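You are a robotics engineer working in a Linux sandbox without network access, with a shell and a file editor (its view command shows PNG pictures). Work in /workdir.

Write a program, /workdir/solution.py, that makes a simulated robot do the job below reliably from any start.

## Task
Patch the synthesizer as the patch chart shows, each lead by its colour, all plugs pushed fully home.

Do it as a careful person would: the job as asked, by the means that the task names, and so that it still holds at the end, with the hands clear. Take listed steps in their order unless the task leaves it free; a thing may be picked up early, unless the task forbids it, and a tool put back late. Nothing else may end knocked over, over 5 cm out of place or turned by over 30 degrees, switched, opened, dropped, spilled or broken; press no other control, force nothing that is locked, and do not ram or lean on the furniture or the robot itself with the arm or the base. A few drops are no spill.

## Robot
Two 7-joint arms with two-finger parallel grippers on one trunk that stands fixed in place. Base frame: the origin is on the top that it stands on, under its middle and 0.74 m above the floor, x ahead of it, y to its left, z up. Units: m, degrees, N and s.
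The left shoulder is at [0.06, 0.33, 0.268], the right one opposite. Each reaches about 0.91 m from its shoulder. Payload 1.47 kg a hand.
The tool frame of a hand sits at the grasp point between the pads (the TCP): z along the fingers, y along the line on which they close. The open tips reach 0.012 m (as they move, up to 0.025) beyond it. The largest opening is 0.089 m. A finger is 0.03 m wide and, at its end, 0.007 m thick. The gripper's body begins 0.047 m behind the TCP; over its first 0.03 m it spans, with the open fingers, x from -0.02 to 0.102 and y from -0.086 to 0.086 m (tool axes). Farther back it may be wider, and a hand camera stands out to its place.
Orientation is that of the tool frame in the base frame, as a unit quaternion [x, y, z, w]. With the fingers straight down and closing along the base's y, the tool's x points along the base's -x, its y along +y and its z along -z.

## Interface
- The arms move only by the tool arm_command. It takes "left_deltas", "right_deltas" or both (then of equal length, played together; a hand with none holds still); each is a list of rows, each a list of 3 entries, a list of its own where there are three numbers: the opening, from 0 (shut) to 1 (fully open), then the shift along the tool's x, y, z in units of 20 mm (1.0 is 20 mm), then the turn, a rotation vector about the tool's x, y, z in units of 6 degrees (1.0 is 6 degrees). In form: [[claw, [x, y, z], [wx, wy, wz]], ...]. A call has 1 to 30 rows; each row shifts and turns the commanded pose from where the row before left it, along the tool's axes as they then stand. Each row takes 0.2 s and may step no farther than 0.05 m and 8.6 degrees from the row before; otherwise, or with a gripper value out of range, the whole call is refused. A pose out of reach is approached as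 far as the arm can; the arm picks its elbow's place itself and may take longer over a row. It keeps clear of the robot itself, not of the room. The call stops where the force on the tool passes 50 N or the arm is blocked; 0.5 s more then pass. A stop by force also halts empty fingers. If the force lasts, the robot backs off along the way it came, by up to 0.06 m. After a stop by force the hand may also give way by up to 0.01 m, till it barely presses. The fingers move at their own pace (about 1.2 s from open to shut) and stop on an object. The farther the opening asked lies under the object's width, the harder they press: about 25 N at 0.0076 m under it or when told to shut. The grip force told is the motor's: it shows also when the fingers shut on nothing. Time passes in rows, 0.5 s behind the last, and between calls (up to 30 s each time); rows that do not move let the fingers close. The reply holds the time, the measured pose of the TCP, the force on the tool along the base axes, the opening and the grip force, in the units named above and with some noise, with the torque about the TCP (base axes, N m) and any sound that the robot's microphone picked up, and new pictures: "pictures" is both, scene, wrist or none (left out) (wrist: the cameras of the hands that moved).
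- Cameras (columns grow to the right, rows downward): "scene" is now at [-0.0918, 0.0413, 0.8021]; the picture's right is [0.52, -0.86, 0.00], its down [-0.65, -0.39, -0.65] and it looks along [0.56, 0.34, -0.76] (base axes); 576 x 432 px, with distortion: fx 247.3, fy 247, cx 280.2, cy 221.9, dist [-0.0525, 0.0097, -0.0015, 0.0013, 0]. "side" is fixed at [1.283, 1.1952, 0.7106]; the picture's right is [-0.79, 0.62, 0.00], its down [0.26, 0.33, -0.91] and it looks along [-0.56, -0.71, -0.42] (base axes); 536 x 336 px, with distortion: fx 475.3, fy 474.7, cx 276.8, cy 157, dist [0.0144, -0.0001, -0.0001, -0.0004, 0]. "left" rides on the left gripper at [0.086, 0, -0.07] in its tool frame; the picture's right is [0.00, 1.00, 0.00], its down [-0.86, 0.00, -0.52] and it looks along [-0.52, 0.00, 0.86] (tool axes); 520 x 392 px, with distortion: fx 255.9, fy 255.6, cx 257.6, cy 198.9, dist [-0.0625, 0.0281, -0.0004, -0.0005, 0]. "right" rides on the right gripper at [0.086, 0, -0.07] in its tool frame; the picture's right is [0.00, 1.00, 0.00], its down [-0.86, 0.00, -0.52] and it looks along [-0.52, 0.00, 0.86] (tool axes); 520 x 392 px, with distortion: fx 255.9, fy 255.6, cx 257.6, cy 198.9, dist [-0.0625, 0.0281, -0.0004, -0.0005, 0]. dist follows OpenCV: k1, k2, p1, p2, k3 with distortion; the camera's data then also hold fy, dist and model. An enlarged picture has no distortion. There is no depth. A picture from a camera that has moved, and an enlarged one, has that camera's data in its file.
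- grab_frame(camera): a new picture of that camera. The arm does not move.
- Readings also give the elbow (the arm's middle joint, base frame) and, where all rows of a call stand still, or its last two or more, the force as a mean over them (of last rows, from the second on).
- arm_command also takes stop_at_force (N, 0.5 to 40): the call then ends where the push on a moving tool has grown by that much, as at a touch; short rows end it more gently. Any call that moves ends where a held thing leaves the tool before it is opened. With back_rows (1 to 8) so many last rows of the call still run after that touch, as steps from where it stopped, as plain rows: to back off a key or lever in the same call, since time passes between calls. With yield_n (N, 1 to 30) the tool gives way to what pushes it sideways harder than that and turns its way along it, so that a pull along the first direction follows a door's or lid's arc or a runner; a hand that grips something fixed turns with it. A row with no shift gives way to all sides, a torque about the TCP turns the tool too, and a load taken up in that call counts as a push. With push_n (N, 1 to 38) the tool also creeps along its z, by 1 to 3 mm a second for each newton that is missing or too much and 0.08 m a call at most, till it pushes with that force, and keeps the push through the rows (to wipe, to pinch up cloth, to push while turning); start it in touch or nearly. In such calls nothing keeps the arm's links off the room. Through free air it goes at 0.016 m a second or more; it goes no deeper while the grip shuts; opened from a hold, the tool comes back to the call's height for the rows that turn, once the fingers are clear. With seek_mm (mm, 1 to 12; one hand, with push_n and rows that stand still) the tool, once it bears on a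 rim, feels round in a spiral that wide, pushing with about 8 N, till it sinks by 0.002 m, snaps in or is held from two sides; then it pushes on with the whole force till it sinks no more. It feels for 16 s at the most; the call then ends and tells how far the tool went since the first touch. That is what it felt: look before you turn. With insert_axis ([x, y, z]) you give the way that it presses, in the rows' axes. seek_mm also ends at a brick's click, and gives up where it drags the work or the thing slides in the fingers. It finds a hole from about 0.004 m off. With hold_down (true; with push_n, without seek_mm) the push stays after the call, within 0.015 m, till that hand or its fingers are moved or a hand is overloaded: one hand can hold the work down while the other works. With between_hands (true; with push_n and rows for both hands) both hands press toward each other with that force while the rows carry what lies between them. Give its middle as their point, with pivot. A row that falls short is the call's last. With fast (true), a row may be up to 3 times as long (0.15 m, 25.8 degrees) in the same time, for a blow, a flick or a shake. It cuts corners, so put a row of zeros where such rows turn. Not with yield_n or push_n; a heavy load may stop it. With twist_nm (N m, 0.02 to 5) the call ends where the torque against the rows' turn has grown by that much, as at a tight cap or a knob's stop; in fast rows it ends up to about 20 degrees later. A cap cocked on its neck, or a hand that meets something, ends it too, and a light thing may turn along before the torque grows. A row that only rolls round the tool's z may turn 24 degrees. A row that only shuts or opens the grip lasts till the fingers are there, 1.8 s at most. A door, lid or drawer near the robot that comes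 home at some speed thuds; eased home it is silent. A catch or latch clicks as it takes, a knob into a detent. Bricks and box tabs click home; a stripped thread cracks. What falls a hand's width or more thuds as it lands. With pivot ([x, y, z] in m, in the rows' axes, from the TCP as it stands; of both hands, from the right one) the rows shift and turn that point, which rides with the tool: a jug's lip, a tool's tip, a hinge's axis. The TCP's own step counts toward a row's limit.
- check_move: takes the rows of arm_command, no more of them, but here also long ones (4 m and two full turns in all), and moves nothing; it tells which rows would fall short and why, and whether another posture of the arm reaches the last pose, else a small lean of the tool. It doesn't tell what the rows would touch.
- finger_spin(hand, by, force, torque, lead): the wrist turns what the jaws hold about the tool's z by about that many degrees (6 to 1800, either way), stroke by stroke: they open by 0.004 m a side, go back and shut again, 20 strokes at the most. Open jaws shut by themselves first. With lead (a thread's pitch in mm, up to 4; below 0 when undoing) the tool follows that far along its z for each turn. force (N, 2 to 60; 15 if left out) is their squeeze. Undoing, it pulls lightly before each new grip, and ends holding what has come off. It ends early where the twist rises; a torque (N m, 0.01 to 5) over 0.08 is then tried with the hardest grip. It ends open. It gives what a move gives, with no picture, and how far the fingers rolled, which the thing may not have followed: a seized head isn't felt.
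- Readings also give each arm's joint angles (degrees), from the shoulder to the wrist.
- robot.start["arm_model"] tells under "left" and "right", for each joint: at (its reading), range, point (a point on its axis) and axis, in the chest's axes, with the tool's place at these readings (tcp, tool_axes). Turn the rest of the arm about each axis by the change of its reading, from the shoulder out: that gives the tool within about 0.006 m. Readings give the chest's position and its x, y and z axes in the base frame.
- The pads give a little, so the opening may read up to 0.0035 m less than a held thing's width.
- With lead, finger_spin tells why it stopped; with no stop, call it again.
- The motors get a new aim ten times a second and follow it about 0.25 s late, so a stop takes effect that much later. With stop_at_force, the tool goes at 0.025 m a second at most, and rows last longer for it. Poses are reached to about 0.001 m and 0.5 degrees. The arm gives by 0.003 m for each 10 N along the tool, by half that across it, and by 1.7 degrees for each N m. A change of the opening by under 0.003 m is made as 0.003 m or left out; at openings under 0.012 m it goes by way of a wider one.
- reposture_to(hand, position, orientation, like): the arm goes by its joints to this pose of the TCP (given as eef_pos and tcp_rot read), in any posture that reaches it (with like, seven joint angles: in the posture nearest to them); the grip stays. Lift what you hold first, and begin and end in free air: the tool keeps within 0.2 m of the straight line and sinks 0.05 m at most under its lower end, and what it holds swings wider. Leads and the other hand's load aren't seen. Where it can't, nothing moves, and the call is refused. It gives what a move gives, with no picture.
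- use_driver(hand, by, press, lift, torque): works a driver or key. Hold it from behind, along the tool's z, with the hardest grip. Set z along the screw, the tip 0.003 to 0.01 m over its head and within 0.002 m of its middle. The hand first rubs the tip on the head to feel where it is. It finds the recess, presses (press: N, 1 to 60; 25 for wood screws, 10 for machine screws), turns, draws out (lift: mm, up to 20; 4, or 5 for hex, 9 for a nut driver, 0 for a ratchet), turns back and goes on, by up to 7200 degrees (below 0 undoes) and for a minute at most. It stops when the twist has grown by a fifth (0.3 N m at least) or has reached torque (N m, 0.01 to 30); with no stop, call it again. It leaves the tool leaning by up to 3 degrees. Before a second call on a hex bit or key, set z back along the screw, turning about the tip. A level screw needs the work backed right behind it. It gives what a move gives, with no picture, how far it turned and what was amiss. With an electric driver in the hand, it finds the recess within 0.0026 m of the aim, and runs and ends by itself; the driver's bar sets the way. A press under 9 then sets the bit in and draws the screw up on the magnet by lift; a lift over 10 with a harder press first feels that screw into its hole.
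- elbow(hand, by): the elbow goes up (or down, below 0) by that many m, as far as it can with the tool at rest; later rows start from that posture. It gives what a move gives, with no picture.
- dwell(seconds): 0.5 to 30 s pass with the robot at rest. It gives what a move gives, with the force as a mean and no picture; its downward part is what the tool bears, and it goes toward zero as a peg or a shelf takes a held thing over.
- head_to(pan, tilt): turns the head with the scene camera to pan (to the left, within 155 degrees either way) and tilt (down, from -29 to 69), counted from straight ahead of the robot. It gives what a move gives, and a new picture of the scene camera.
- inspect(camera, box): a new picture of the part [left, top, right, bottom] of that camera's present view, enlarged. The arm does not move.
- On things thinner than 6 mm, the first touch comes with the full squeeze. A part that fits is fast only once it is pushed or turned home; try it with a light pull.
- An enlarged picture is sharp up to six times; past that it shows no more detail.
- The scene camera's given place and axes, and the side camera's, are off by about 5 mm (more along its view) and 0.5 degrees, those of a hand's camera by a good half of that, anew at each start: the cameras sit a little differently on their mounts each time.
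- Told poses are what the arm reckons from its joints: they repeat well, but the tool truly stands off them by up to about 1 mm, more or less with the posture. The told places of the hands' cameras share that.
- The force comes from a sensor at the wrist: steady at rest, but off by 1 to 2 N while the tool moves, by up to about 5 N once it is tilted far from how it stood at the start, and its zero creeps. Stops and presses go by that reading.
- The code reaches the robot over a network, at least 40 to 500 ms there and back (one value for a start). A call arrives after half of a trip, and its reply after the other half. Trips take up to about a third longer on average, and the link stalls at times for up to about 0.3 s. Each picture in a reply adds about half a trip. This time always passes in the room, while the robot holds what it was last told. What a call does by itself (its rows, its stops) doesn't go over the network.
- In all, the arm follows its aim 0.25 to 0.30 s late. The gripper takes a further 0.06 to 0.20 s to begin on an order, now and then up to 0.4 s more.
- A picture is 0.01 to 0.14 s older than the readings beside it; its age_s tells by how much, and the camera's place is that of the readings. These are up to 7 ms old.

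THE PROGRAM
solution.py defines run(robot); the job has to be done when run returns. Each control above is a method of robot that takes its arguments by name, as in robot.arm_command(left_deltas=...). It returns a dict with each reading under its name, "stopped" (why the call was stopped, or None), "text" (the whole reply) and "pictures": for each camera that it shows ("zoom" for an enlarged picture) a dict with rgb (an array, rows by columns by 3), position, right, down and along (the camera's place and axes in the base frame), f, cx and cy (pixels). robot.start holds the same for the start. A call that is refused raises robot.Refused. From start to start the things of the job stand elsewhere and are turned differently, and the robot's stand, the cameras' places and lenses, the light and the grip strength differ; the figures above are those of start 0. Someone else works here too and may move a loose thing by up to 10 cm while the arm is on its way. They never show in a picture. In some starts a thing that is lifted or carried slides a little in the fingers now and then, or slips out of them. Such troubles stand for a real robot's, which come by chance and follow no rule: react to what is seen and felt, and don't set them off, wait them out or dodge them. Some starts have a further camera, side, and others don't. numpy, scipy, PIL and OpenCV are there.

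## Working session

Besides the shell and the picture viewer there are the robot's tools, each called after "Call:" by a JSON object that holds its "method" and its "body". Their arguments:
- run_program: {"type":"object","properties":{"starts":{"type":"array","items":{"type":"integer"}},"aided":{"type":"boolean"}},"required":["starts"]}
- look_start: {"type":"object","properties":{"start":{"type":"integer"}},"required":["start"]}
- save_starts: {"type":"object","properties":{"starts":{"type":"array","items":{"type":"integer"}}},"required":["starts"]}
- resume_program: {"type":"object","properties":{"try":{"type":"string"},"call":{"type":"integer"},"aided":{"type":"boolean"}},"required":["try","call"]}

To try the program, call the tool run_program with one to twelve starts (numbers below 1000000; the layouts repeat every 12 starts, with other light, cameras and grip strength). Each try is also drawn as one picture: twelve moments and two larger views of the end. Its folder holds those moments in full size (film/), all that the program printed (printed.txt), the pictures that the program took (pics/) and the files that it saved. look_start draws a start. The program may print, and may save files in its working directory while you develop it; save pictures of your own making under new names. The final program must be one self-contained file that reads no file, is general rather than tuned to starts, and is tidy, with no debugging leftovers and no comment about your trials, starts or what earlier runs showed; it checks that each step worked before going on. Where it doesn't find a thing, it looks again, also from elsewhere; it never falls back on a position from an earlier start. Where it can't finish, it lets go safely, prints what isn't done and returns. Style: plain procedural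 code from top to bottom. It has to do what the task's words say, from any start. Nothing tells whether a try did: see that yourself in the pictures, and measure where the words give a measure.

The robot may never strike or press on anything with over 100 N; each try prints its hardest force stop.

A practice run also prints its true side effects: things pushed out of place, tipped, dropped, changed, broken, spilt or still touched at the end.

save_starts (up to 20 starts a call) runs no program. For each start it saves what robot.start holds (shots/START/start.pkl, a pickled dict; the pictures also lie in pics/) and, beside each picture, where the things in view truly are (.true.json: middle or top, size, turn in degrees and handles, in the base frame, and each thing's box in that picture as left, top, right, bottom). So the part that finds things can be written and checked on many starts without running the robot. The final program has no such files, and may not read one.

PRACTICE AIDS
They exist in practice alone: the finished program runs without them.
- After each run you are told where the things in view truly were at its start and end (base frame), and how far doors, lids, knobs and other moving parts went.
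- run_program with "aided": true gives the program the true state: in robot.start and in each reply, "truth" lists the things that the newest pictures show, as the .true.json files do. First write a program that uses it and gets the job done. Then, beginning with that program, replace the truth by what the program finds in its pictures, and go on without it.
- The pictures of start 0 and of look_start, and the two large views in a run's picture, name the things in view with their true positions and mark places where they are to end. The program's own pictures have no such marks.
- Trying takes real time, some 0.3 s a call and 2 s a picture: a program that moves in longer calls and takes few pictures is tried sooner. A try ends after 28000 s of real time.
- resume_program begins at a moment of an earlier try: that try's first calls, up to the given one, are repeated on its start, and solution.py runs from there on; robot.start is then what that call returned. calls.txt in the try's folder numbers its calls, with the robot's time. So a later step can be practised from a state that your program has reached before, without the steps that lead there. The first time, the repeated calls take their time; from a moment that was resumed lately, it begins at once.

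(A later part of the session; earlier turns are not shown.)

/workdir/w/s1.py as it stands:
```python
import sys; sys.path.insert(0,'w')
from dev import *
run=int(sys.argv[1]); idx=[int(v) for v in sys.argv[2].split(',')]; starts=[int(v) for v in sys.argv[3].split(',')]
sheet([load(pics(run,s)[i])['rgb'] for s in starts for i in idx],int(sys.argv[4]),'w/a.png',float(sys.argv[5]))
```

View /workdir/start0/pics/000_scene.png

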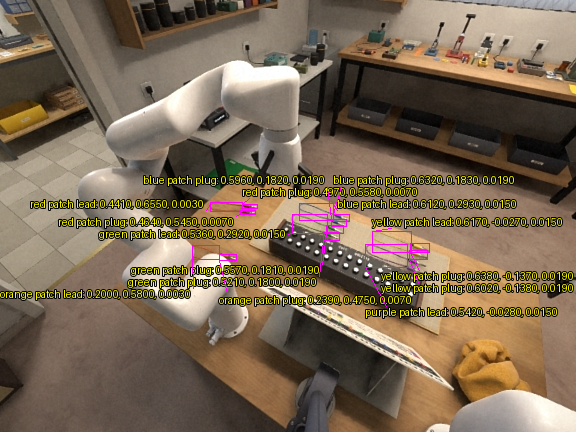

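View /workdir/start0/pics/000_side.png

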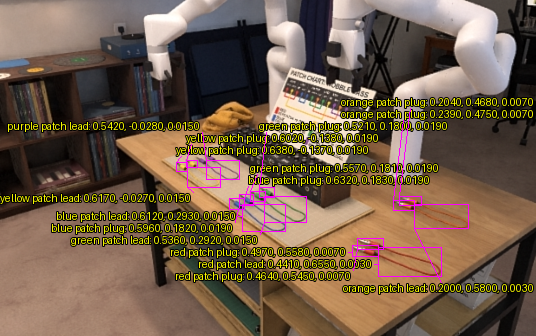

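```bash
cd /workdir && ls runs/013_start120 runs/013_start120/film && sed -n 1,140p runs/013_start120/log.txt | cut -c1-210
```

```text
runs/013_start120:
calls.txt
film
film.png
log.txt
pics
printed.txt
solution.py
truth.txt

runs/013_start120/film:
00_0s.png
01_26s.png
02_45s.png
03_72s.png
04_94s.png
05_117s.png
06_145s.png
07_182s.png
08_221s.png
09_264s.png
10_324s.png
11_370s.png
   0.0 swing left 0.4931
   4.0    #1 rep L [0.4203, 0.4605, 0.3] [46, -34, -51, 122, -26, 81, 4] F [-0.5, -0.2, 0.0] 0.0889  
   4.0 swing right 0.4084
   7.9    #2 rep R [0.42, -0.4602, 0.2996] [46, -34, -51, 122, -26, 81, 4] F [0.3, -0.2, 0.0] 0.0889  
   7.9 swing left 0.4044
   9.6    #3 rep L [0.3639, 0.1397, 0.4469] [49, -1, -24, 81, 9, 120, 29] F [-0.4, 0.7, -0.8] 0.0889  
   9.6    #4 grab_frame left pic 0
   9.6    #5 inspect left pic 1
   9.6 chart 0.411 [0.1113, -0.2009, 0.267] [0.0, 2.0, 9.99, 6.0, 8.0, 1.02, 5.01, 7.0, 4.0, 3.0, 10.99, 8.99]
   9.6 swing left 0.4081
  12.5    #6 rep L [0.4205, 0.4594, 0.2999] [47, -34, -51, 122, -26, 81, 4] F [0.4, -0.4, 0.3] 0.0889  
  14.1    #7 arm L [0.42, 0.4603, 0.2999] [46, -34, -51, 122, -26, 81, 4] F [0.2, 0.0, 0.0] 0.0889  
  14.1 swing left 0.0283
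  16.4    #8 rep L [0.6406, 0.3595, 0.16] [40, 37, -55, 94, 32, 66, -23] F [-0.3, 0.1, 0.5] 0.0889  
  16.4    #9 inspect left pic 2
  16.4 finger 0.8579
  16.4 finger 0.9345
  16.4 offset left [-0.0006, -0.0024, 0.0045]
  17.4    #10 arm R [0.4203, -0.4601, 0.2999] [46, -34, -51, 122, -26, 81, 4] F [0.5, 0.1, -0.1] 0.0889  
  17.4 swing right 0.0389
  19.8    #11 rep R [0.6402, -0.3595, 0.1598] [39, 37, -55, 93, 32, 66, -23] F [0.4, 0.2, -0.1] 0.0889  
  19.8    #12 inspect right pic 3
  19.8 finger 0.9403
  19.8 finger 0.9055
  19.8 offset right [0.0014, -0.0017, 0.0023]
  20.8    #13 arm L [0.6394, 0.3598, 0.1696] [40, 36, -56, 93, 32, 67, -23] F [0.0, -0.2, 0.1] 0.0889  
  20.8 swing left 0.0283
  23.1    #14 rep L [0.4196, 0.4597, 0.3001] [46, -35, -51, 122, -26, 81, 5] F [0.0, -0.2, 0.4] 0.0889  
  23.9    #15 arm R [0.6394, -0.3606, 0.1703] [40, 36, -55, 93, 32, 67, -22] F [0.0, 0.0, -0.2] 0.0889  
  23.9 swing right 0.0382
  26.1    #16 rep R [0.4202, -0.4598, 0.2999] [47, -34, -52, 122, -26, 82, 4] F [0.3, 0.0, -0.3] 0.0889  
  27.6    #17 head_to  pic 4
  27.6    #18 inspect scene pic 5
  27.6 case [14.0, 13.0, 1.0, -0.124, 0.037]
  27.6 swing left 0.0555
  29.9    #19 rep L [0.5736, 0.1982, 0.1995] [47, 15, -36, 105, 10, 62, 8] F [0.0, 0.0, 0.3] 0.0889  
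  29.9    #20 grab_frame left pic 6
  29.9 swing left 0.0551
  31.9    #21 rep L [0.4201, 0.4605, 0.3004] [46, -35, -51, 122, -27, 81, 4] F [0.0, 0.3, 0.1] 0.0889  
  31.9 panel [0.4521, -0.1248, -0.0001, 0.7223] [(1, 0.1, 0.1), (2, 0.1, -0.0), (3, -0.1, 0.1), (4, -0.2, -0.0), (6, 0.0, -0.1), (7, -0.1, 0.0), (8, -0.0, -0.1), (9, 0.0, 0.0), (10, 0.0, -0.1), (11, -0.0, -0.0)
  31.9 panel [0.4521, -0.1248, -0.0001, 0.7219] [(1, 0.0, 0.0), (2, 0.0, 0.0), (3, 0.0, 0.0), (4, 0.0, 0.0), (6, 0.0, 0.0), (7, 0.0, 0.0), (8, -0.0, 0.0), (9, -0.0, 0.0), (10, -0.0, 0.0), (11, -0.0, -0.0), (12,
  31.9    #22 grab_frame scene pic 7
  31.9    #23 inspect scene pic 8
  31.9 case [14.0, 13.0, 1.0, -0.126, 0.031]
  31.9    #24 inspect scene pic 9
  31.9    #25 inspect scene pic 10
  31.9    #26 grab_frame left pic 11
  31.9    #27 grab_frame right pic 12
  31.9 loose red [(0.69, 0.049, 108, 3.5), (0.679, 0.016, 110, 3.5)]
  31.9 loose orange [(0.615, -0.203, 101, 3.4), (0.609, -0.237, 102, 3.4)]
  31.9 loose yellow [(-0.006, 0.149, 90, 3.2), (-0.005, 0.183, 91, 3.2)]
  31.9 loose green [(0.316, 0.072, 92, 3.5), (0.316, 0.109, 92, 3.5)]
  31.9 loose blue [(0.317, 0.148, 92, 3.5), (0.317, 0.184, 91, 3.5)]
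  31.9 loose purple [(-0.006, 0.074, 91, 3.5), (-0.006, 0.11, 91, 3.5)]
  31.9 JOB green left 7 0.0 -1.0 [0.5205, 0.1923, 0.013]
  31.9 spot 0.21 0.11 0.008
  31.9 swing left 0.0558
  36.9    #28 rep L [0.4853, 0.1945, 0.1477] [47, 1, -29, 129, 1, 49, 109] F [-0.1, 0.0, 0.3] 0.0889  
  38.7    #29 arm L [0.4853, 0.1947, 0.1478] [47, 1, -29, 129, 1, 49, 109] F [-0.1, 0.0, 0.3] 0.0273  
  38.7    #30 grab_frame left pic 13
  38.7    #31 inspect left pic 14
  40.1    #32 arm L [0.5207, 0.1956, 0.0837] [43, 15, -27, 125, 10, 41, 98] F [0.5, -0.1, 0.1] 0.0273  
  40.1    #33 grab_frame left pic 15
  40.1    #34 inspect left pic 16
  40.1 aim [0.5199, 0.1912, 0.016] 90.2415 pitch -5.2128 0.963 
  41.6    #35 arm L [0.5192, 0.1954, 0.0653] [42, 17, -26, 125, 13, 38, 96] F [-0.1, -0.1, 0.1] 0.0273  
  42.4    #36 arm L [0.5199, 0.1952, 0.0653] [43, 18, -26, 125, 12, 38, 97] F [0.1, 0.0, 0.3] 0.0273  
  43.4    #37 arm L [0.5199, 0.1962, 0.0653] [42, 18, -26, 125, 13, 38, 96] F [-0.2, -0.3, 0.4] 0.0273  
  45.2    #38 arm L [0.5206, 0.1956, 0.0372] [41, 22, -24, 125, 16, 35, 95] F [-0.8, -0.3, 3.1] 0.0268  
  46.9    #39 arm L [0.5201, 0.1955, 0.0373] [41, 21, -25, 126, 16, 34, 95] F [-0.4, 0.4, 3.2] 0.014  
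  46.9    #40 inspect left pic 17
  46.9 held [-3.7011, 0.4987, 21.0826] [-5.2796, 2.4084] 0.7407 1.703
  55.0    #41 arm L [0.5196, 0.1956, 0.2185] [44, 2, -28, 115, 1, 61, 105] F [0.1, 0.0, -0.1] 0.014  
  55.0 swing left 0.0523
  57.6    #42 rep L [0.5197, 0.1957, 0.4602] [43, 8, -31, 69, 4, 103, 13] F [0.6, 0.2, -0.2] 0.014  
  57.6 swing left 0.0498
  58.8    #43 rep L [0.5635, 0.1344, 0.44] [48, 25, -45, 53, 19, 107, 12] F [0.1, 0.3, -1.1] 0.014  
  60.9    #44 dwell  pic 17
  63.6    #45 arm L [0.5634, 0.1348, 0.2605] [61, 17, -46, 95, 12, 72, 13] F [0.3, 0.0, 0.2] 0.014  
  65.4    #46 arm L [0.5637, 0.1342, 0.1546] [58, 22, -41, 106, 18, 57, 9] F [0.0, 0.3, -0.1] 0.014  
  65.4 swing left 0.0592
  66.7    #47 rep L [0.5088, 0.1148, 0.1544] [47, 9, -22, 119, 3, 49, 24] F [-0.1, 0.3, 0.3] 0.014  
  66.7    #48 grab_frame left pic 18
  66.7 panel [0.4527, -0.1253, -0.0003, 0.7108] [(1, 0.0, 0.0), (2, 0.2, 0.0), (3, 0.0, 0.0), (4, -0.1, 0.0), (5, -0.0, 0.0), (6, -0.2, -0.0), (8, 0.1, -0.0), (9, -0.2, 0.2), (10, 0.1, -0.0), (11, -0.1, -0.0), 
  71.0    #49 arm L [0.5115, 0.1138, 0.0685] [45, 19, -19, 123, 8, 36, 20] F [-0.1, -0.2, 0.1] 0.014  
  71.9    #50 arm L [0.511, 0.1141, 0.0667] [45, 19, -19, 123, 8, 37, 20] F [-0.2, 0.2, 0.2] 0.014  
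  72.7    #51 arm L [0.511, 0.1142, 0.068] [45, 19, -19, 123, 8, 37, 20] F [0.0, 0.1, 0.1] 0.014  
  72.7    #52 grab_frame left pic 19
  72.7 panel [0.4532, -0.1256, -0.0003, 0.6959] [(3, 0.1, 0.0), (4, -0.0, 0.0), (5, -0.1, 0.0), (7, -0.0, 0.0), (9, 0.0, -0.0), (10, -0.1, -0.0), (11, 0.1, -0.0)]
  72.7    #53 inspect left pic 20
  72.7 free [-4.1397, 1.5536, 20.2421] [-5.6116, 2.0899] 0.9259
  72.7 held [-4.7749, 1.5914, 20.7575] [-5.558, 2.5274] 0.8889 0.8711
  74.0    #54 arm L [0.5039, 0.1145, 0.0675] [46, 17, -20, 125, 7, 35, 21] F [0.0, -0.1, 0.2] 0.014  
  74.0 before [0.5036, 0.1146, 0.0672] [0.0003, -0.0001, 0.0003] [0.0944, 0.3246, 0.1251]
  76.1    #55 arm L [0.4969, 0.1139, 0.0684] [46, 16, -20, 126, 7, 35, 22] F [0.8, -0.6, 0.2] 0.014 stopped in row 8 (left hand): the force on the tool changed by as much as was asked; the commanded pose now li
  76.1 HOLE 7 left -0.0 0.0 depth 2.7065 [-0.6538, -6.7065, 1.2466] [0.8, -0.5, 0.0]
  77.2    #56 arm L [0.5035, 0.1143, 0.0665] [46, 18, -19, 125, 7, 35, 21] F [0.0, 0.0, 0.2] 0.014  
  78.1    #57 arm L [0.5121, 0.1151, 0.067] [44, 19, -19, 123, 8, 36, 20] F [-0.2, -0.3, 0.0] 0.014  
  79.0    #58 arm L [0.5134, 0.1149, 0.0675] [44, 19, -19, 123, 8, 36, 20] F [0.1, 0.0, 0.3] 0.014  
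  79.8    #59 arm L [0.512, 0.1154, 0.0671] [44, 19, -19, 123, 8, 36, 20] F [-0.2, 0.1, 0.1] 0.014  
  79.8    #60 grab_frame left pic 21
  79.8 panel [0.4533, -0.1255, -0.0002, 0.6871] [(3, 0.1, 0.0), (4, 0.0, 0.0), (5, -0.0, 0.0), (7, -0.1, 0.0), (9, 0.1, -0.0), (10, 0.0, -0.0), (11, -0.0, -0.0)]
  79.8    #61 inspect left pic 22
  79.8 free [-3.1919, 1.3486, 19.4502] [-5.305, 1.8991] 0.9259
  79.8 held [-3.9745, 1.3927, 20.1198] [-5.419, 2.4658] 0.9259 0.8122
  81.0    #62 arm L [0.5032, 0.1135, 0.0685] [45, 18, -19, 124, 7, 37, 21] F [0.1, -0.1, 0.3] 0.014  
  81.9    #63 arm L [0.5032, 0.1147, 0.069] [45, 17, -19, 125, 8, 36, 21] F [0.2, 0.1, 0.3] 0.014  
  82.7    #64 arm L [0.5029, 0.1147, 0.0675] [45, 17, -19, 125, 8, 35, 21] F [0.1, -0.1, 0.2] 0.014  
  82.7 before [0.503, 0.1145, 0.0681] [-0.0001, 0.0002, -0.0006] [-0.1254, 0.1567, -0.2324]
  84.7    #65 arm L [0.4971, 0.114, 0.0679] [46, 16, -19, 126, 7, 35, 22] F [0.6, -0.8, 0.2] 0.014 stopped in row 7 (left hand): the force on the tool changed by as much as was asked; the commanded pose now lie
  84.7 HOLE 7 left -0.0 0.0015 depth 1.9533 [-0.4779, -5.9533, -0.197] [0.5, -0.7, 0.0]
  85.8    #66 arm L [0.5036, 0.1146, 0.0674] [45, 17, -19, 125, 8, 35, 21] F [-0.1, -0.2, 0.2] 0.014  
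  86.7    #67 arm L [0.512, 0.1156, 0.0671] [44, 19, -19, 123, 8, 36, 20] F [0.1, 0.2, 0.3] 0.014  
  87.6    #68 arm L [0.512, 0.1143, 0.0671] [44, 19, -19, 123, 8, 36, 20] F [0.1, 0.2, 0.3] 0.014  
  87.6    #69 grab_frame left pic 23
  87.6 panel [0.4532, -0.1254, -0.0003, 0.6743] [(3, 0.2, 0.0), (4, -0.1, 0.0), (5, -0.1, 0.0), (7, -0.0, -0.3), (9, -0.0, 0.0), (10, 0.0, 0.0), (11, 0.0, 0.0)]
  87.6    #70 inspect left pic 24
  87.6 free [-3.3356, 1.0493, 19.5249] [-5.8167, 1.5601] 0.8519
  87.6 held [-3.955, 1.0768, 20.0276] [-5.8114, 2.2157] 0.8519 1.5449
  88.9    #71 arm L [0.5025, 0.1141, 0.0647] [45, 18, -19, 124, 7, 36, 22] F [0.3, 0.0, 0.4] 0.014  
  89.7    #72 arm L [0.5029, 0.1142, 0.0646] [44, 18, -18, 124, 8, 36, 20] F [0.1, -0.2, 0.3] 0.014  
  89.7 before [0.503, 0.1142, 0.0648] [-0.0001, -0.0, -0.0002] [-0.2461, -0.0521, 0.2111]
  91.7    #73 arm L [0.4979, 0.114, 0.0663] [45, 17, -18, 126, 8, 35, 21] F [0.5, 0.1, 0.3] 0.014 stopped in row 7 (left hand): the force on the tool changed by as much as was asked; the commanded pose now lies
  91.7 HOLE 7 left -0.0 -0.0015 depth 1.145 [-0.1866, -5.145, 1.4585] [0.4, 0.3, 0.0]
  92.7    #74 arm L [0.5029, 0.1143, 0.0636] [44, 18, -18, 125, 8, 35, 20] F [-0.2, -0.1, 0.3] 0.014  
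  93.6    #75 arm L [0.5118, 0.1145, 0.0662] [44, 19, -18, 122, 8, 37, 20] F [0.5, 0.2, -0.1] 0.014  
  94.4    #76 arm L [0.5121, 0.1149, 0.0672] [44, 19, -18, 123, 8, 36, 20] F [-0.1, -0.1, 0.2] 0.014  
  95.3    #77 arm L [0.5123, 0.1136, 0.0661] [44, 19, -18, 122, 8, 37, 20] F [-0.1, 0.0, 0.1] 0.014  
  95.3    #78 grab_frame left pic 25
  95.3 panel [0.4535, -0.1256, -0.0004, 0.6937] [(3, 0.1, 0.0), (4, 0.0, 0.1), (5, -0.1, 0.1), (7, -0.2, -0.2), (9, -0.0, 0.1), (10, -0.1, 0.1), (11, 0.1, -0.2)]
  95.3    #79 inspect left pic 26
  95.3 free [-3.5825, 1.2755, 19.701] [-5.5201, 1.9528] 0.9259
  95.3 held [-3.8956, 1.294, 19.9569] [-5.4868, 2.159] 0.9259 0.7802
  96.5    #80 arm L [0.5032, 0.1147, 0.0693] [45, 17, -19, 124, 7, 37, 21] F [0.2, -0.1, -0.1] 0.014  
  96.5 before [0.5032, 0.1144, 0.0692] [-0.0, 0.0003, 0.0001] [0.2143, -0.1057, 0.1248]
  98.4    #81 arm L [0.4981, 0.1136, 0.0699] [45, 17, -19, 125, 7, 36, 22] F [0.5, -0.2, -0.2] 0.014 stopped in row 7 (left hand): the force on the tool changed by as much as was asked; the commanded pose now l
  98.4 HOLE 7 left -0.0 0.003 depth 1.1264 [-0.7016, -5.1264, 0.7111] [0.3, -0.1, -0.1]
  99.4    #82 arm L [0.5033, 0.1151, 0.0688] [44, 17, -18, 124, 7, 37, 21] F [0.2, -0.2, 0.1] 0.014  
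 100.3    #83 arm L [0.5117, 0.1147, 0.0667] [44, 19, -18, 123, 8, 36, 20] F [0.3, -0.2, 0.0] 0.014  
 101.1    #84 arm L [0.5122, 0.1148, 0.0667] [44, 19, -18, 122, 8, 37, 20] F [0.2, 0.0, 0.2] 0.014  
```

```bash
cd /workdir && grep -v "^ *[0-9.]* *#[0-9]* \(arm\|rep\)" runs/013_start120/log.txt | grep -v "swing\|panel\|free\|before\|push " | sed -n 45,200p | cut -c1-190
```

```text
  79.8    #61 inspect left pic 22
  79.8 held [-3.9745, 1.3927, 20.1198] [-5.419, 2.4658] 0.9259 0.8122
  84.7 HOLE 7 left -0.0 0.0015 depth 1.9533 [-0.4779, -5.9533, -0.197] [0.5, -0.7, 0.0]
  87.6    #69 grab_frame left pic 23
  87.6    #70 inspect left pic 24
  87.6 held [-3.955, 1.0768, 20.0276] [-5.8114, 2.2157] 0.8519 1.5449
  91.7 HOLE 7 left -0.0 -0.0015 depth 1.145 [-0.1866, -5.145, 1.4585] [0.4, 0.3, 0.0]
  95.3    #78 grab_frame left pic 25
  95.3    #79 inspect left pic 26
  95.3 held [-3.8956, 1.294, 19.9569] [-5.4868, 2.159] 0.9259 0.7802
  98.4 HOLE 7 left -0.0 0.003 depth 1.1264 [-0.7016, -5.1264, 0.7111] [0.3, -0.1, -0.1]
 101.1    #85 grab_frame left pic 27
 101.1    #86 inspect left pic 28
 101.1 held [-3.8112, 1.8027, 19.9828] [-5.5727, 2.0792] 0.9259 0.8112
 104.2 HOLE 7 left -0.0 -0.003 depth 0.3646 [-0.098, -4.3646, 1.1073] [0.1, -0.4, 0.2]
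 105.2 SETBACK the plug does not enter jack 8
 116.6    #98 grab_frame scene pic 29
 116.6    #99 inspect scene pic 30
 116.6 case [14.0, 13.0, 1.0, -0.126, 0.031]
 116.6    #100 inspect scene pic 31
 116.6    #101 inspect scene pic 32
 116.6    #102 grab_frame left pic 33
 116.6    #103 grab_frame right pic 34
 116.6 loose red [(0.691, 0.048, 109, 3.5), (0.68, 0.015, 110, 3.5)]
 116.6 loose orange [(0.616, -0.204, 102, 3.3), (0.61, -0.238, -73, 2.7)]
 116.6 loose yellow [(-0.005, 0.148, 91, 3.2), (-0.005, 0.182, 91, 3.2)]
 116.6 loose green [(0.24, 0.081, 17, 3.5), (0.181, 0.173, 51, 3.5)]
 116.6 loose blue [(0.318, 0.147, 92, 3.5), (0.318, 0.182, 93, 3.5)]
 116.6 loose purple [(-0.005, 0.073, 90, 3.5), (-0.005, 0.109, 91, 3.5)]
 116.6 JOB green left 7 0.0 -1.0 [0.5312, 0.1156, 0.013]
 116.6 spot 0.21 0.11 0.0089
 121.9    #106 grab_frame left pic 35
 121.9    #107 inspect left pic 36
 123.3    #109 grab_frame left pic 37
 123.3    #110 inspect left pic 38
 123.3 aim [0.5284, 0.1153, 0.0174] 17.4361 pitch 3.4333 1.0 
 129.9    #116 inspect left pic 39
 129.9 held [-1.6831, 0.8179, 19.8911] [-5.0605, -4.8752] 0.7037 1.5554
 143.0    #120 dwell  pic 39
 148.5    #124 grab_frame left pic 40
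 155.4    #129 grab_frame left pic 41
 155.4    #130 inspect left pic 42
 155.4 held [-1.9323, 1.2914, 19.8681] [-6.2367, -5.2626] 0.8519 1.3339
 159.3 HOLE 7 left -0.0 0.0 depth 6.155 [-1.2989, -10.155, 0.7543] [-0.2, -2.0, 0.7]
 169.4 BRACE -0.03 [0.1876, -0.1257, 0.0795] [0.1, 3.1, -1.2]
 191.4 PUSHED True -1.9063 21.8891
 202.1    #175 grab_frame left pic 43
 202.1    #176 inspect left pic 44
 202.1 SEAT 7 [0.4366, -2.3252, 0.0088] 1.0
 208.5    #180 grab_frame scene pic 45
 208.5    #181 inspect scene pic 46
 208.5 case [13.9731, 12.9985, 1.0, -0.126, 0.029]
 208.5    #182 inspect scene pic 47
 208.5    #183 inspect scene pic 48
 208.5    #184 grab_frame left pic 49
 208.5    #185 grab_frame right pic 50
 208.5 loose red [(0.691, 0.048, 109, 3.5), (0.679, 0.015, 110, 3.5)]
 208.5 loose orange [(0.616, -0.204, 102, 3.4), (0.61, -0.238, -74, 2.9)]
 208.5 loose yellow [(-0.005, 0.148, 90, 3.2), (-0.005, 0.182, 90, 3.2)]
 208.5 loose green [(0.28, 0.173, -71, 3.5)]
 208.5 loose blue [(0.318, 0.147, 92, 3.5), (0.328, 0.17, 69, 3.3)]
 208.5 loose purple [(-0.005, 0.073, 91, 3.5), (-0.005, 0.109, 90, 3.5)]
 208.5 JOB green left 5 0.0 0.0 [0.6226, 0.1565, 0.013]
 213.8    #188 grab_frame left pic 51
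 213.8    #189 inspect left pic 52
 215.2    #191 grab_frame left pic 53
 215.2    #192 inspect left pic 54
 215.2 aim [0.6189, 0.1566, 0.0183] -68.6129 pitch -12.6999 1.0 
 220.8    #197 inspect left pic 55
 220.8 held [-4.6819, 0.4006, 19.2694] [3.1152, 12.1772] 0.9259 2.0274
 226.3 SETBACK the green plug cannot be put in as it is held
 237.1    #206 grab_frame scene pic 56
 237.1    #207 inspect scene pic 57
 237.1 case [13.973, 12.9984, 1.0, -0.126, 0.029]
 237.1    #208 inspect scene pic 58
 237.1    #209 inspect scene pic 59
 237.1    #210 grab_frame left pic 60
 237.1    #211 grab_frame right pic 61
 237.1 loose red [(0.692, 0.048, 109, 3.5), (0.68, 0.015, 110, 3.5)]
 237.1 loose orange [(0.616, -0.204, 103, 3.4)]
 237.1 loose yellow [(-0.005, 0.148, 90, 3.2), (-0.005, 0.182, 90, 3.2)]
 237.1 loose green [(0.288, 0.206, -110, 3.5)]
 237.1 loose blue []
 237.1 loose purple [(-0.005, 0.073, 91, 3.5), (-0.005, 0.109, 90, 3.5)]
 237.1 JOB green left 5 0.0 0.0 [0.6555, 0.1646, 0.013]
 243.0    #214 grab_frame left pic 62
 243.0    #215 inspect left pic 63
 244.5    #217 grab_frame left pic 64
 244.5    #218 inspect left pic 65
 244.5 aim [0.6536, 0.1641, 0.017] -111.0055 pitch -0.3582 1.0 
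 251.1    #224 inspect left pic 66
 251.1 held [-3.3303, 0.1449, 20.1116] [4.4905, -0.0577] 0.7407 1.3585
 260.0    #227 grab_frame left pic 67
 266.9    #232 grab_frame left pic 68
 266.9    #233 inspect left pic 69
 266.9 held [-4.5061, 0.3054, 20.1325] [0.2951, 0.4628] 0.6667 2.0649
 271.7 HOLE 5 left -0.0 0.0 depth 0.0898 [-0.9249, -4.0898, 1.1356] [0.5, -0.9, 1.6]
 276.1    #242 grab_frame left pic 70
 276.1    #243 inspect left pic 71
 276.1 held [-5.3204, 0.6809, 20.2244] [0.0843, 0.601] 0.6296 2.3247
 282.4 HOLE 5 left -0.0 0.0015 depth 8.5393 [-1.1363, -12.5393, 0.454] [1.0, -0.1, 0.0]
 292.5 BRACE -0.03 [0.1199, -0.1254, 0.0801] [-0.1, 3.2, -1.5]
 307.7 PUSHED True 0.9912 11.0914
 317.0    #280 grab_frame left pic 72
 317.0    #281 inspect left pic 73
 317.0 SEAT 5 [-0.1638, -0.767, 0.0072] 1.0
 323.5    #285 grab_frame scene pic 74
 323.5    #286 inspect scene pic 75
 323.5 case [13.9705, 13.0, 1.0, -0.126, 0.029]
 323.5    #287 inspect scene pic 76
 323.5    #288 inspect scene pic 77
 323.5    #289 grab_frame left pic 78
 323.5    #290 grab_frame right pic 79
 323.5 loose red [(0.69, 0.052, 109, 3.5), (0.679, 0.019, 110, 3.5)]
 323.5 loose orange [(0.616, -0.201, 102, 3.4), (0.611, -0.235, -75, 2.8)]
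 323.5 loose yellow [(-0.007, 0.182, 90, 3.2), (-0.006, 0.146, 90, 3.2)]
 323.5 loose blue []
 323.5 loose purple [(-0.006, 0.073, 90, 3.5), (-0.006, 0.109, 90, 3.5)]
 323.5 JOB purple left 11 0.0 -1.0 [0.5259, -0.1301, 0.013]
 323.5 spot 0.33 0.085 0.0048
 331.0    #293 grab_frame left pic 80
 331.0    #294 inspect left pic 81
 332.4    #296 grab_frame left pic 82
 332.4    #297 inspect left pic 83
 332.4 aim [0.5255, -0.1287, 0.0161] 90.3302 pitch -5.2537 0.9815 
 339.0    #303 inspect left pic 84
 339.0 held [1.8997, 0.0822, 16.6602] [-6.5181, -1.4586] 0.6667 1.5108
 354.6    #307 dwell  pic 84
 358.8 SETBACK the purple plug cannot be put in as it is held
 368.8    #317 grab_frame scene pic 85
 368.8    #318 inspect scene pic 86
 368.8 case [13.9656, 13.0, 1.0, -0.126, 0.029]
 368.8    #319 inspect scene pic 87
 368.8    #320 inspect scene pic 88
 368.8    #321 grab_frame left pic 89
 368.8    #322 grab_frame right pic 90
 368.8 loose red [(0.69, 0.051, 109, 3.5), (0.679, 0.019, 110, 3.5)]
 368.8 loose orange [(0.616, -0.201, 101, 3.4), (0.611, -0.235, -74, 2.8)]
 368.8 loose yellow [(-0.007, 0.148, 89, 3.2), (-0.007, 0.182, 90, 3.2)]
 368.8 loose blue [(0.324, 0.174, 66, 2.9)]
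 368.8 loose purple [(0.378, 0.118, 5, 3.5), (0.323, 0.131, 37, 3.5)]
```

View /workdir/runs/013_start120/film.png

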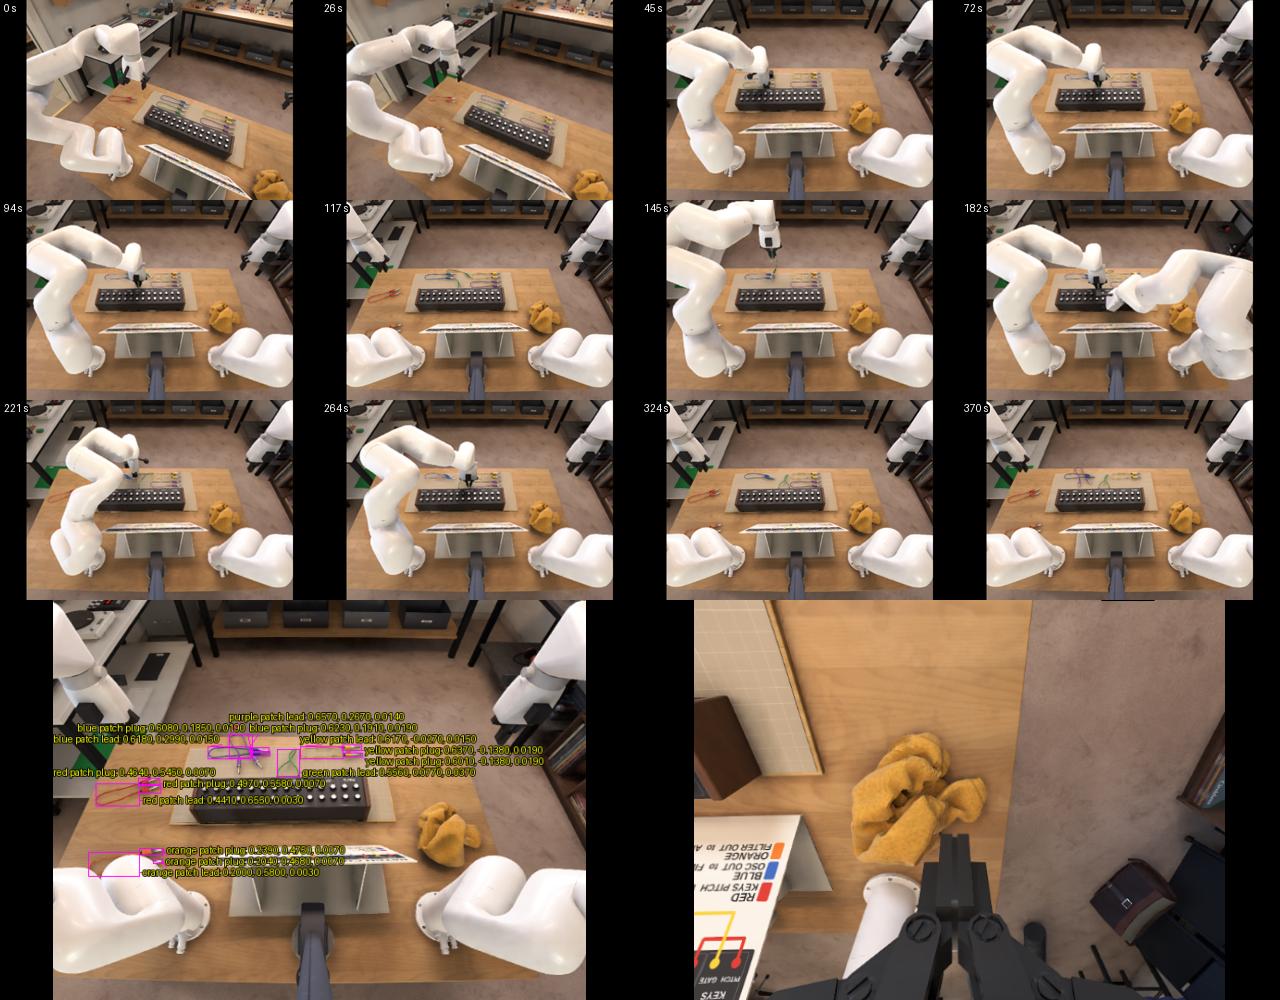

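```bash
cd /workdir && python3 w/s1.py 13 30,46,57,75,86,32,48,77,88 120 3 0.8
```

```text
(no output)
```

View /workdir/w/a.png

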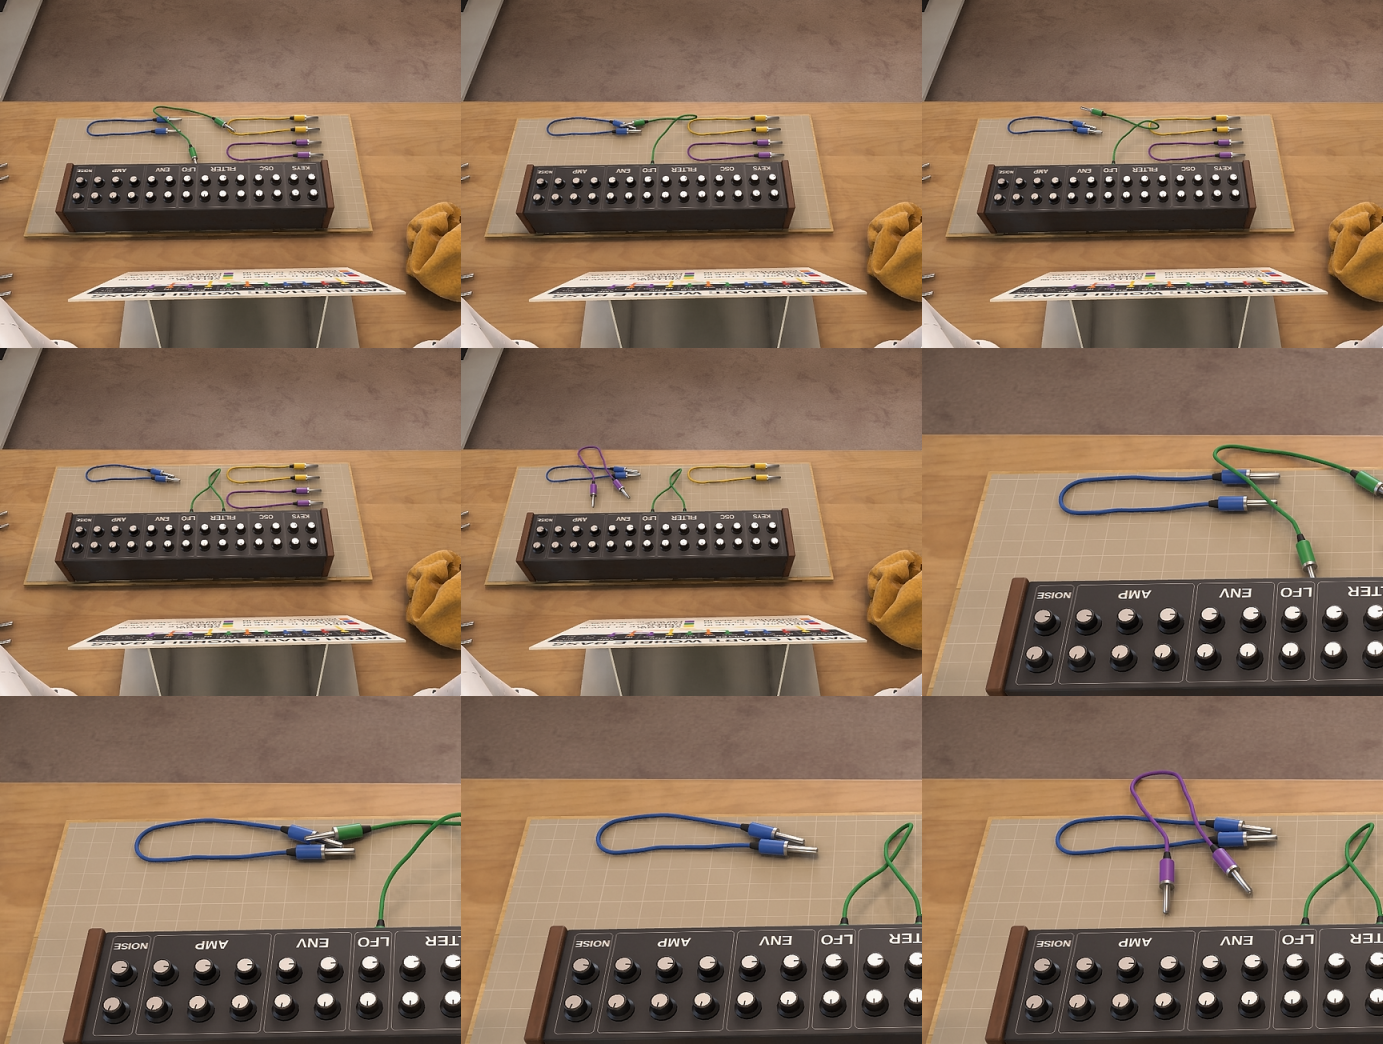

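```bash
cd /workdir && python3 w/s1.py 13 19,20,17,68,69,55 120 3 0.9
```

```text
(no output)
```

View /workdir/w/a.png

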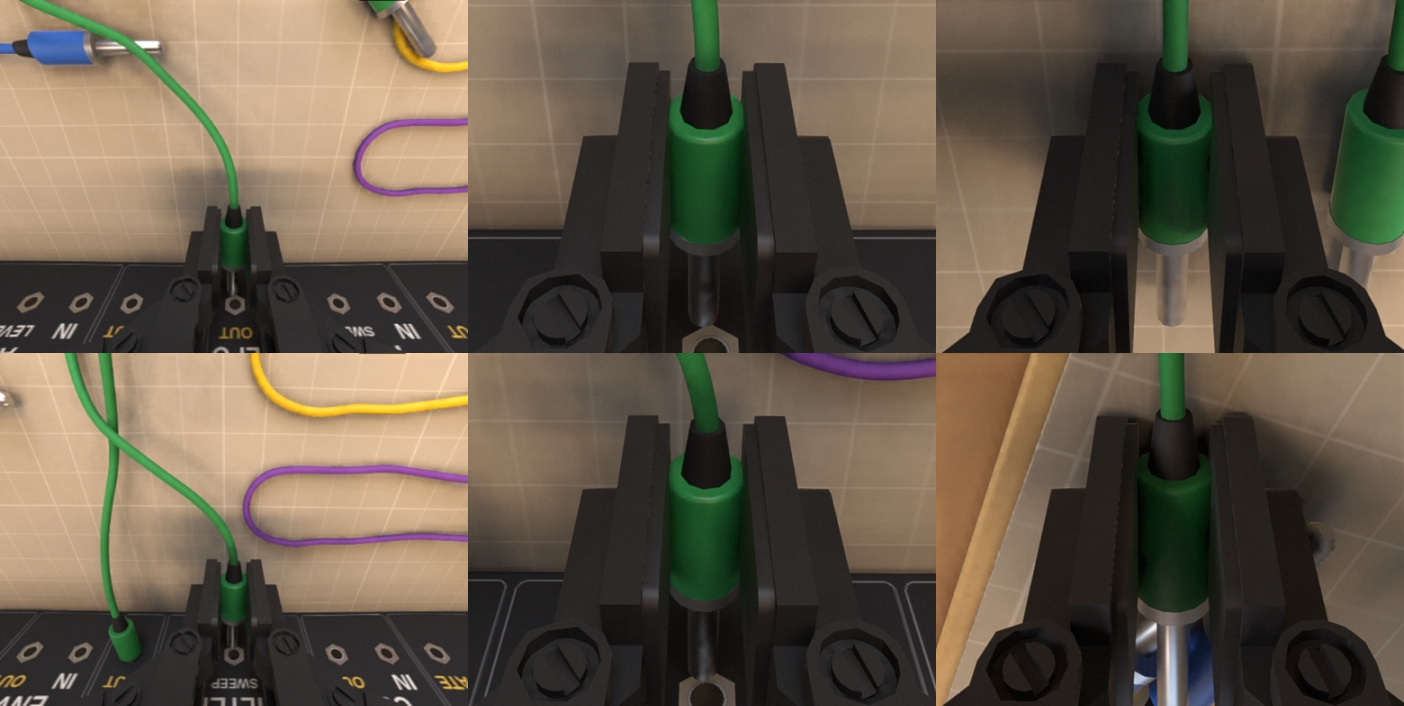

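```bash
cd /workdir && grep -n "seek\|push_n\|yield_n" runs/00[2-9]_start0/solution.py runs/010_start0/solution.py | cut -c1-220; cat runs/004_start0/printed.txt | cut -c1-330 | tail -40
```

```text
runs/004_start0/solution.py:79:    show(robot.arm_command(left_deltas=[[0,Z,Z]]*3,push_n=18,seek_mm=3,insert_axis=[-1,0,0]))
runs/004_start0/solution.py:82:    show(robot.arm_command(left_deltas=[[0,Z,Z]]*10,push_n=30,insert_axis=[-1,0,0]))
['stopped', 'text', 'time', 'left_eef_pos', 'left_tcp_rot', 'left_contact_force', 'left_wrist_torque', 'left_grip_width', 'left_finger_force', 'left_joint angles', 'left_elbow', 'right_eef_pos', 'right_tcp_rot', 'right_contact_force', 'right_wrist_torque', 'right_grip_width', 'right_finger_force', 'right_joint angles', 'right_el
25.6 [0.5027, 0.0453, 0.0676] [1.0, 0.01, 0.001, -0.001] [0.4, 0.2, 0.0] [-0.03, 0.04, 0.02] 0.0141 25.2 None [] ['stopped', 'text', 'time', "left joints allow a turn about the tool's z of", 'truth', 'pictures']
29.7 [0.4833, 0.0447, 0.069] [1.0, 0.012, 0.021, 0.003] [1.0, -0.2, -0.8] [-0.04, 0.09, 0.01] 0.0141 25.0 stopped in row 3 (left hand): it sank and bears again, or is held from two sides; the commanded pose is now the measured one ['the left tool went since the first touch: [-0.0068, -0.0003, 0.0007]', 'stopped in row 3 (left ha
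33.0 [0.4582, 0.0436, 0.0691] [0.999, 0.008, 0.033, 0.007] [18.5, -3.8, -7.3] [-0.07, -0.32, -0.4] 0.0144 25.5 None [] ['stopped', 'text', 'time', "left joints allow a turn about the tool's z of", 'truth', 'pictures']
35.2 [0.4582, 0.0435, 0.0689] [0.999, 0.008, 0.032, 0.007] [0.1, 0.0, -0.3] [0.01, 0.02, 0.0] 0.0227 0.0 None [] ['stopped', 'text', 'time', "left joints allow a turn about the tool's z of", 'truth', 'pictures']
36.1 [0.4524, 0.045, 0.0982] [1.0, 0.012, 0.022, 0.003] [-0.1, -0.1, -0.5] [0.03, -0.02, -0.01] 0.0227 0.1 None [] ['stopped', 'text', 'time', "left joints allow a turn about the tool's z of", 'truth', 'pictures']
30.015308618545532
```

```bash
cd /workdir && sed -n '/159.3 HOLE/,/202.1 SEAT/p' runs/013_start120/log.txt | cut -c1-150 | sed 's/\[[-0-9]*, [-0-9]*, [-0-9]*, [-0-9]*, [-0-9]*, [-0-9]*, [-0-9]*\]//' | head -90
```

```text
 159.3 HOLE 7 left -0.0 0.0 depth 6.155 [-1.2989, -10.155, 0.7543] [-0.2, -2.0, 0.7]
 161.4    #133 arm R [0.4201, -0.4598, 0.2999]  F [0.6, 0.4, -0.2] 0.0  
 161.4 swing right 0.016
 163.6    #134 rep R [0.3134, 0.0609, 0.1893]  F [-0.3, 3.3, -1.1] 0.0  
 164.6    #135 arm R [0.3139, 0.061, 0.1361]  F [-0.2, 3.1, -1.2] 0.0  
 167.5    #136 arm R [0.3142, 0.0603, 0.0798]  F [0.2, 3.2, -1.4] 0.0  
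 169.4    #137 arm R [0.325, 0.0604, 0.0795]  F [0.1, 3.1, -1.2] 0.0 stopped in row 7 (right hand): the force on the 
 169.4 BRACE -0.03 [0.1876, -0.1257, 0.0795] [0.1, 3.1, -1.2]
 170.3    #138 arm L [0.4911, 0.1128, 0.0664]  F [0.6, -0.8, -0.3] 0.0135  
 170.3 push 21.691 0.6906 0.1386
 171.1    #139 arm L [0.4896, 0.1128, 0.0668]  F [2.0, -1.1, 0.3] 0.0135  
 171.1 push 20.1911 2.087 0.1363
 172.0    #140 arm L [0.4891, 0.1129, 0.0669]  F [4.6, -1.3, -0.7] 0.0135  
 172.0 push 19.6923 4.6845 0.2374
 172.8    #141 arm L [0.4886, 0.1128, 0.067]  F [7.4, -1.4, -0.7] 0.0135  
 172.8 push 19.1911 7.4831 0.3398
 173.6    #142 arm L [0.4879, 0.113, 0.0668]  F [9.9, -2.1, -2.8] 0.0135  
 173.6 push 18.4935 9.9747 0.1374
 174.5    #143 arm L [0.4874, 0.113, 0.0668]  F [12.0, -2.9, -4.1] 0.0135  
 174.5 push 17.9935 12.0652 0.2374
 175.3    #144 arm L [0.4837, 0.1124, 0.0664]  F [5.8, -1.4, 0.3] 0.0135  
 175.3 push 14.2868 5.8832 0.3386
 176.2    #145 arm L [0.4823, 0.1126, 0.0667]  F [6.5, -1.1, 1.3] 0.0135  
 176.2 push 12.8892 6.5867 0.2398
 177.0    #146 arm L [0.4823, 0.1127, 0.0668]  F [9.9, -1.6, -0.6] 0.0135  
 177.0 push 12.8904 9.9806 0.2386
 177.9    #147 arm L [0.4822, 0.1128, 0.0669]  F [14.2, -2.6, -2.7] 0.0135  
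 177.9 push 12.7916 14.2686 0.1398
 178.7    #148 arm L [0.4821, 0.1128, 0.067]  F [16.0, -2.7, -1.9] 0.0135  
 178.7 push 12.6916 16.0673 0.0386
 179.6    #149 arm L [0.4821, 0.1128, 0.067]  F [17.7, -3.0, -3.0] 0.0135  
 179.6 push 12.6916 17.7637 -0.0626
 180.4    #150 arm L [0.4818, 0.1127, 0.0668]  F [17.8, -0.9, -1.2] 0.0135  
 180.4 push 12.3904 17.8882 -0.0626
 181.2    #151 arm L [0.4811, 0.1126, 0.0666]  F [19.0, -1.5, -2.1] 0.0135  
 181.2 push 11.6893 19.0811 -0.4625
 182.1    #152 arm L [0.4808, 0.1129, 0.0668]  F [22.7, -2.9, -3.2] 0.0135  
 182.1 push 11.3928 22.7645 -0.6637
 182.9    #153 arm L [0.4807, 0.1129, 0.0668]  F [21.7, -1.2, -1.0] 0.0135  
 182.9 push 11.2928 21.7845 -0.9637
 183.8    #154 arm L [0.4793, 0.1127, 0.0665]  F [23.0, -1.2, -1.9] 0.0135  
 183.8 push 9.8906 23.0844 -1.9659
 184.6    #155 arm L [0.4788, 0.1129, 0.0663]  F [23.1, -1.0, -2.2] 0.0135  
 184.6 push 9.393 23.1867 -2.5671
 185.5    #156 arm L [0.4786, 0.1129, 0.0663]  F [24.9, -1.4, -2.9] 0.0135  
 185.5 push 9.193 24.9819 -2.6682
 186.3    #157 arm L [0.4736, 0.1127, 0.0661]  F [17.2, -0.3, 0.4] 0.0135  
 186.3 push 4.191 17.2953 -3.5682
 187.2    #158 arm L [0.4718, 0.1127, 0.0661]  F [16.3, 0.1, 2.1] 0.0135  
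 187.2 push 2.3911 16.4 -3.1705
 188.0    #159 arm L [0.4713, 0.1127, 0.0662]  F [18.1, -0.3, -0.1] 0.0135  
 188.0 push 1.8911 18.1952 -3.3693
 188.9    #160 arm L [0.4712, 0.1127, 0.0663]  F [20.5, -1.1, -1.9] 0.0135  
 188.9 push 1.7911 20.5857 -3.7728
 189.7    #161 arm L [0.4702, 0.1131, 0.0663]  F [21.2, -0.1, -0.9] 0.0135  
 189.7 push 0.7959 21.2974 -3.267
 190.6    #162 arm L [0.4688, 0.1131, 0.0661]  F [19.7, -0.3, -2.2] 0.0135  ['heard: snap']
 190.6 push -0.604 19.7951 -3.6717
 191.4    #163 arm L [0.4675, 0.1129, 0.0662]  F [21.8, -0.8, -2.9] 0.0135  
 191.4 push -1.9063 21.8891 -3.4705
 191.4 PUSHED True -1.9063 21.8891
 192.2    #164 arm L [0.4676, 0.1126, 0.0659]  F [13.6, 0.4, 2.5] 0.0135  
 192.2 push -1.8098 13.7037 -3.3717
 193.1    #165 arm L [0.4676, 0.1127, 0.0658]  F [8.5, 1.2, 4.4] 0.0135  
 193.1 push -1.8086 8.6135 -3.6717
 193.9    #166 arm L [0.4676, 0.1129, 0.0659]  F [4.7, 1.8, 4.4] 0.0135  
 193.9 push -1.8063 4.8207 -3.5728
 194.8    #167 arm L [0.4676, 0.1127, 0.0659]  F [3.7, 1.6, 3.4] 0.0135  
 194.8 push -1.8086 3.8185 -3.6717
 195.6    #168 arm L [0.4675, 0.1128, 0.0661]  F [4.8, -0.2, 1.0] 0.0135  
 195.6 push -1.9074 4.8973 -3.6728
 196.5    #169 arm L [0.4675, 0.1128, 0.0662]  F [2.7, 0.2, 1.5] 0.0135  
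 196.5 push -1.9074 2.8021 -3.5728
 197.5    #170 arm L [0.4665, 0.112, 0.0643]  F [0.4, 0.1, -0.3] 0.0203  
 199.0    #171 arm L [0.4697, 0.1127, 0.0953]  F [0.5, 0.0, 0.0] 0.0203  
 199.8    #172 arm R [0.3171, 0.0606, 0.08]  F [0.1, 3.5, -1.3] 0.0  
 201.1    #173 arm R [0.3163, 0.0602, 0.1895]  F [-0.3, 3.2, -1.6] 0.0  
 202.1    #174 arm L [0.4892, 0.1127, 0.1296]  F [0.4, 0.1, 0.1] 0.0203  
 202.1    #175 grab_frame left pic 43
 202.1    #176 inspect left pic 44
 202.1 SEAT 7 [0.4366, -2.3252, 0.0088] 1.0
```

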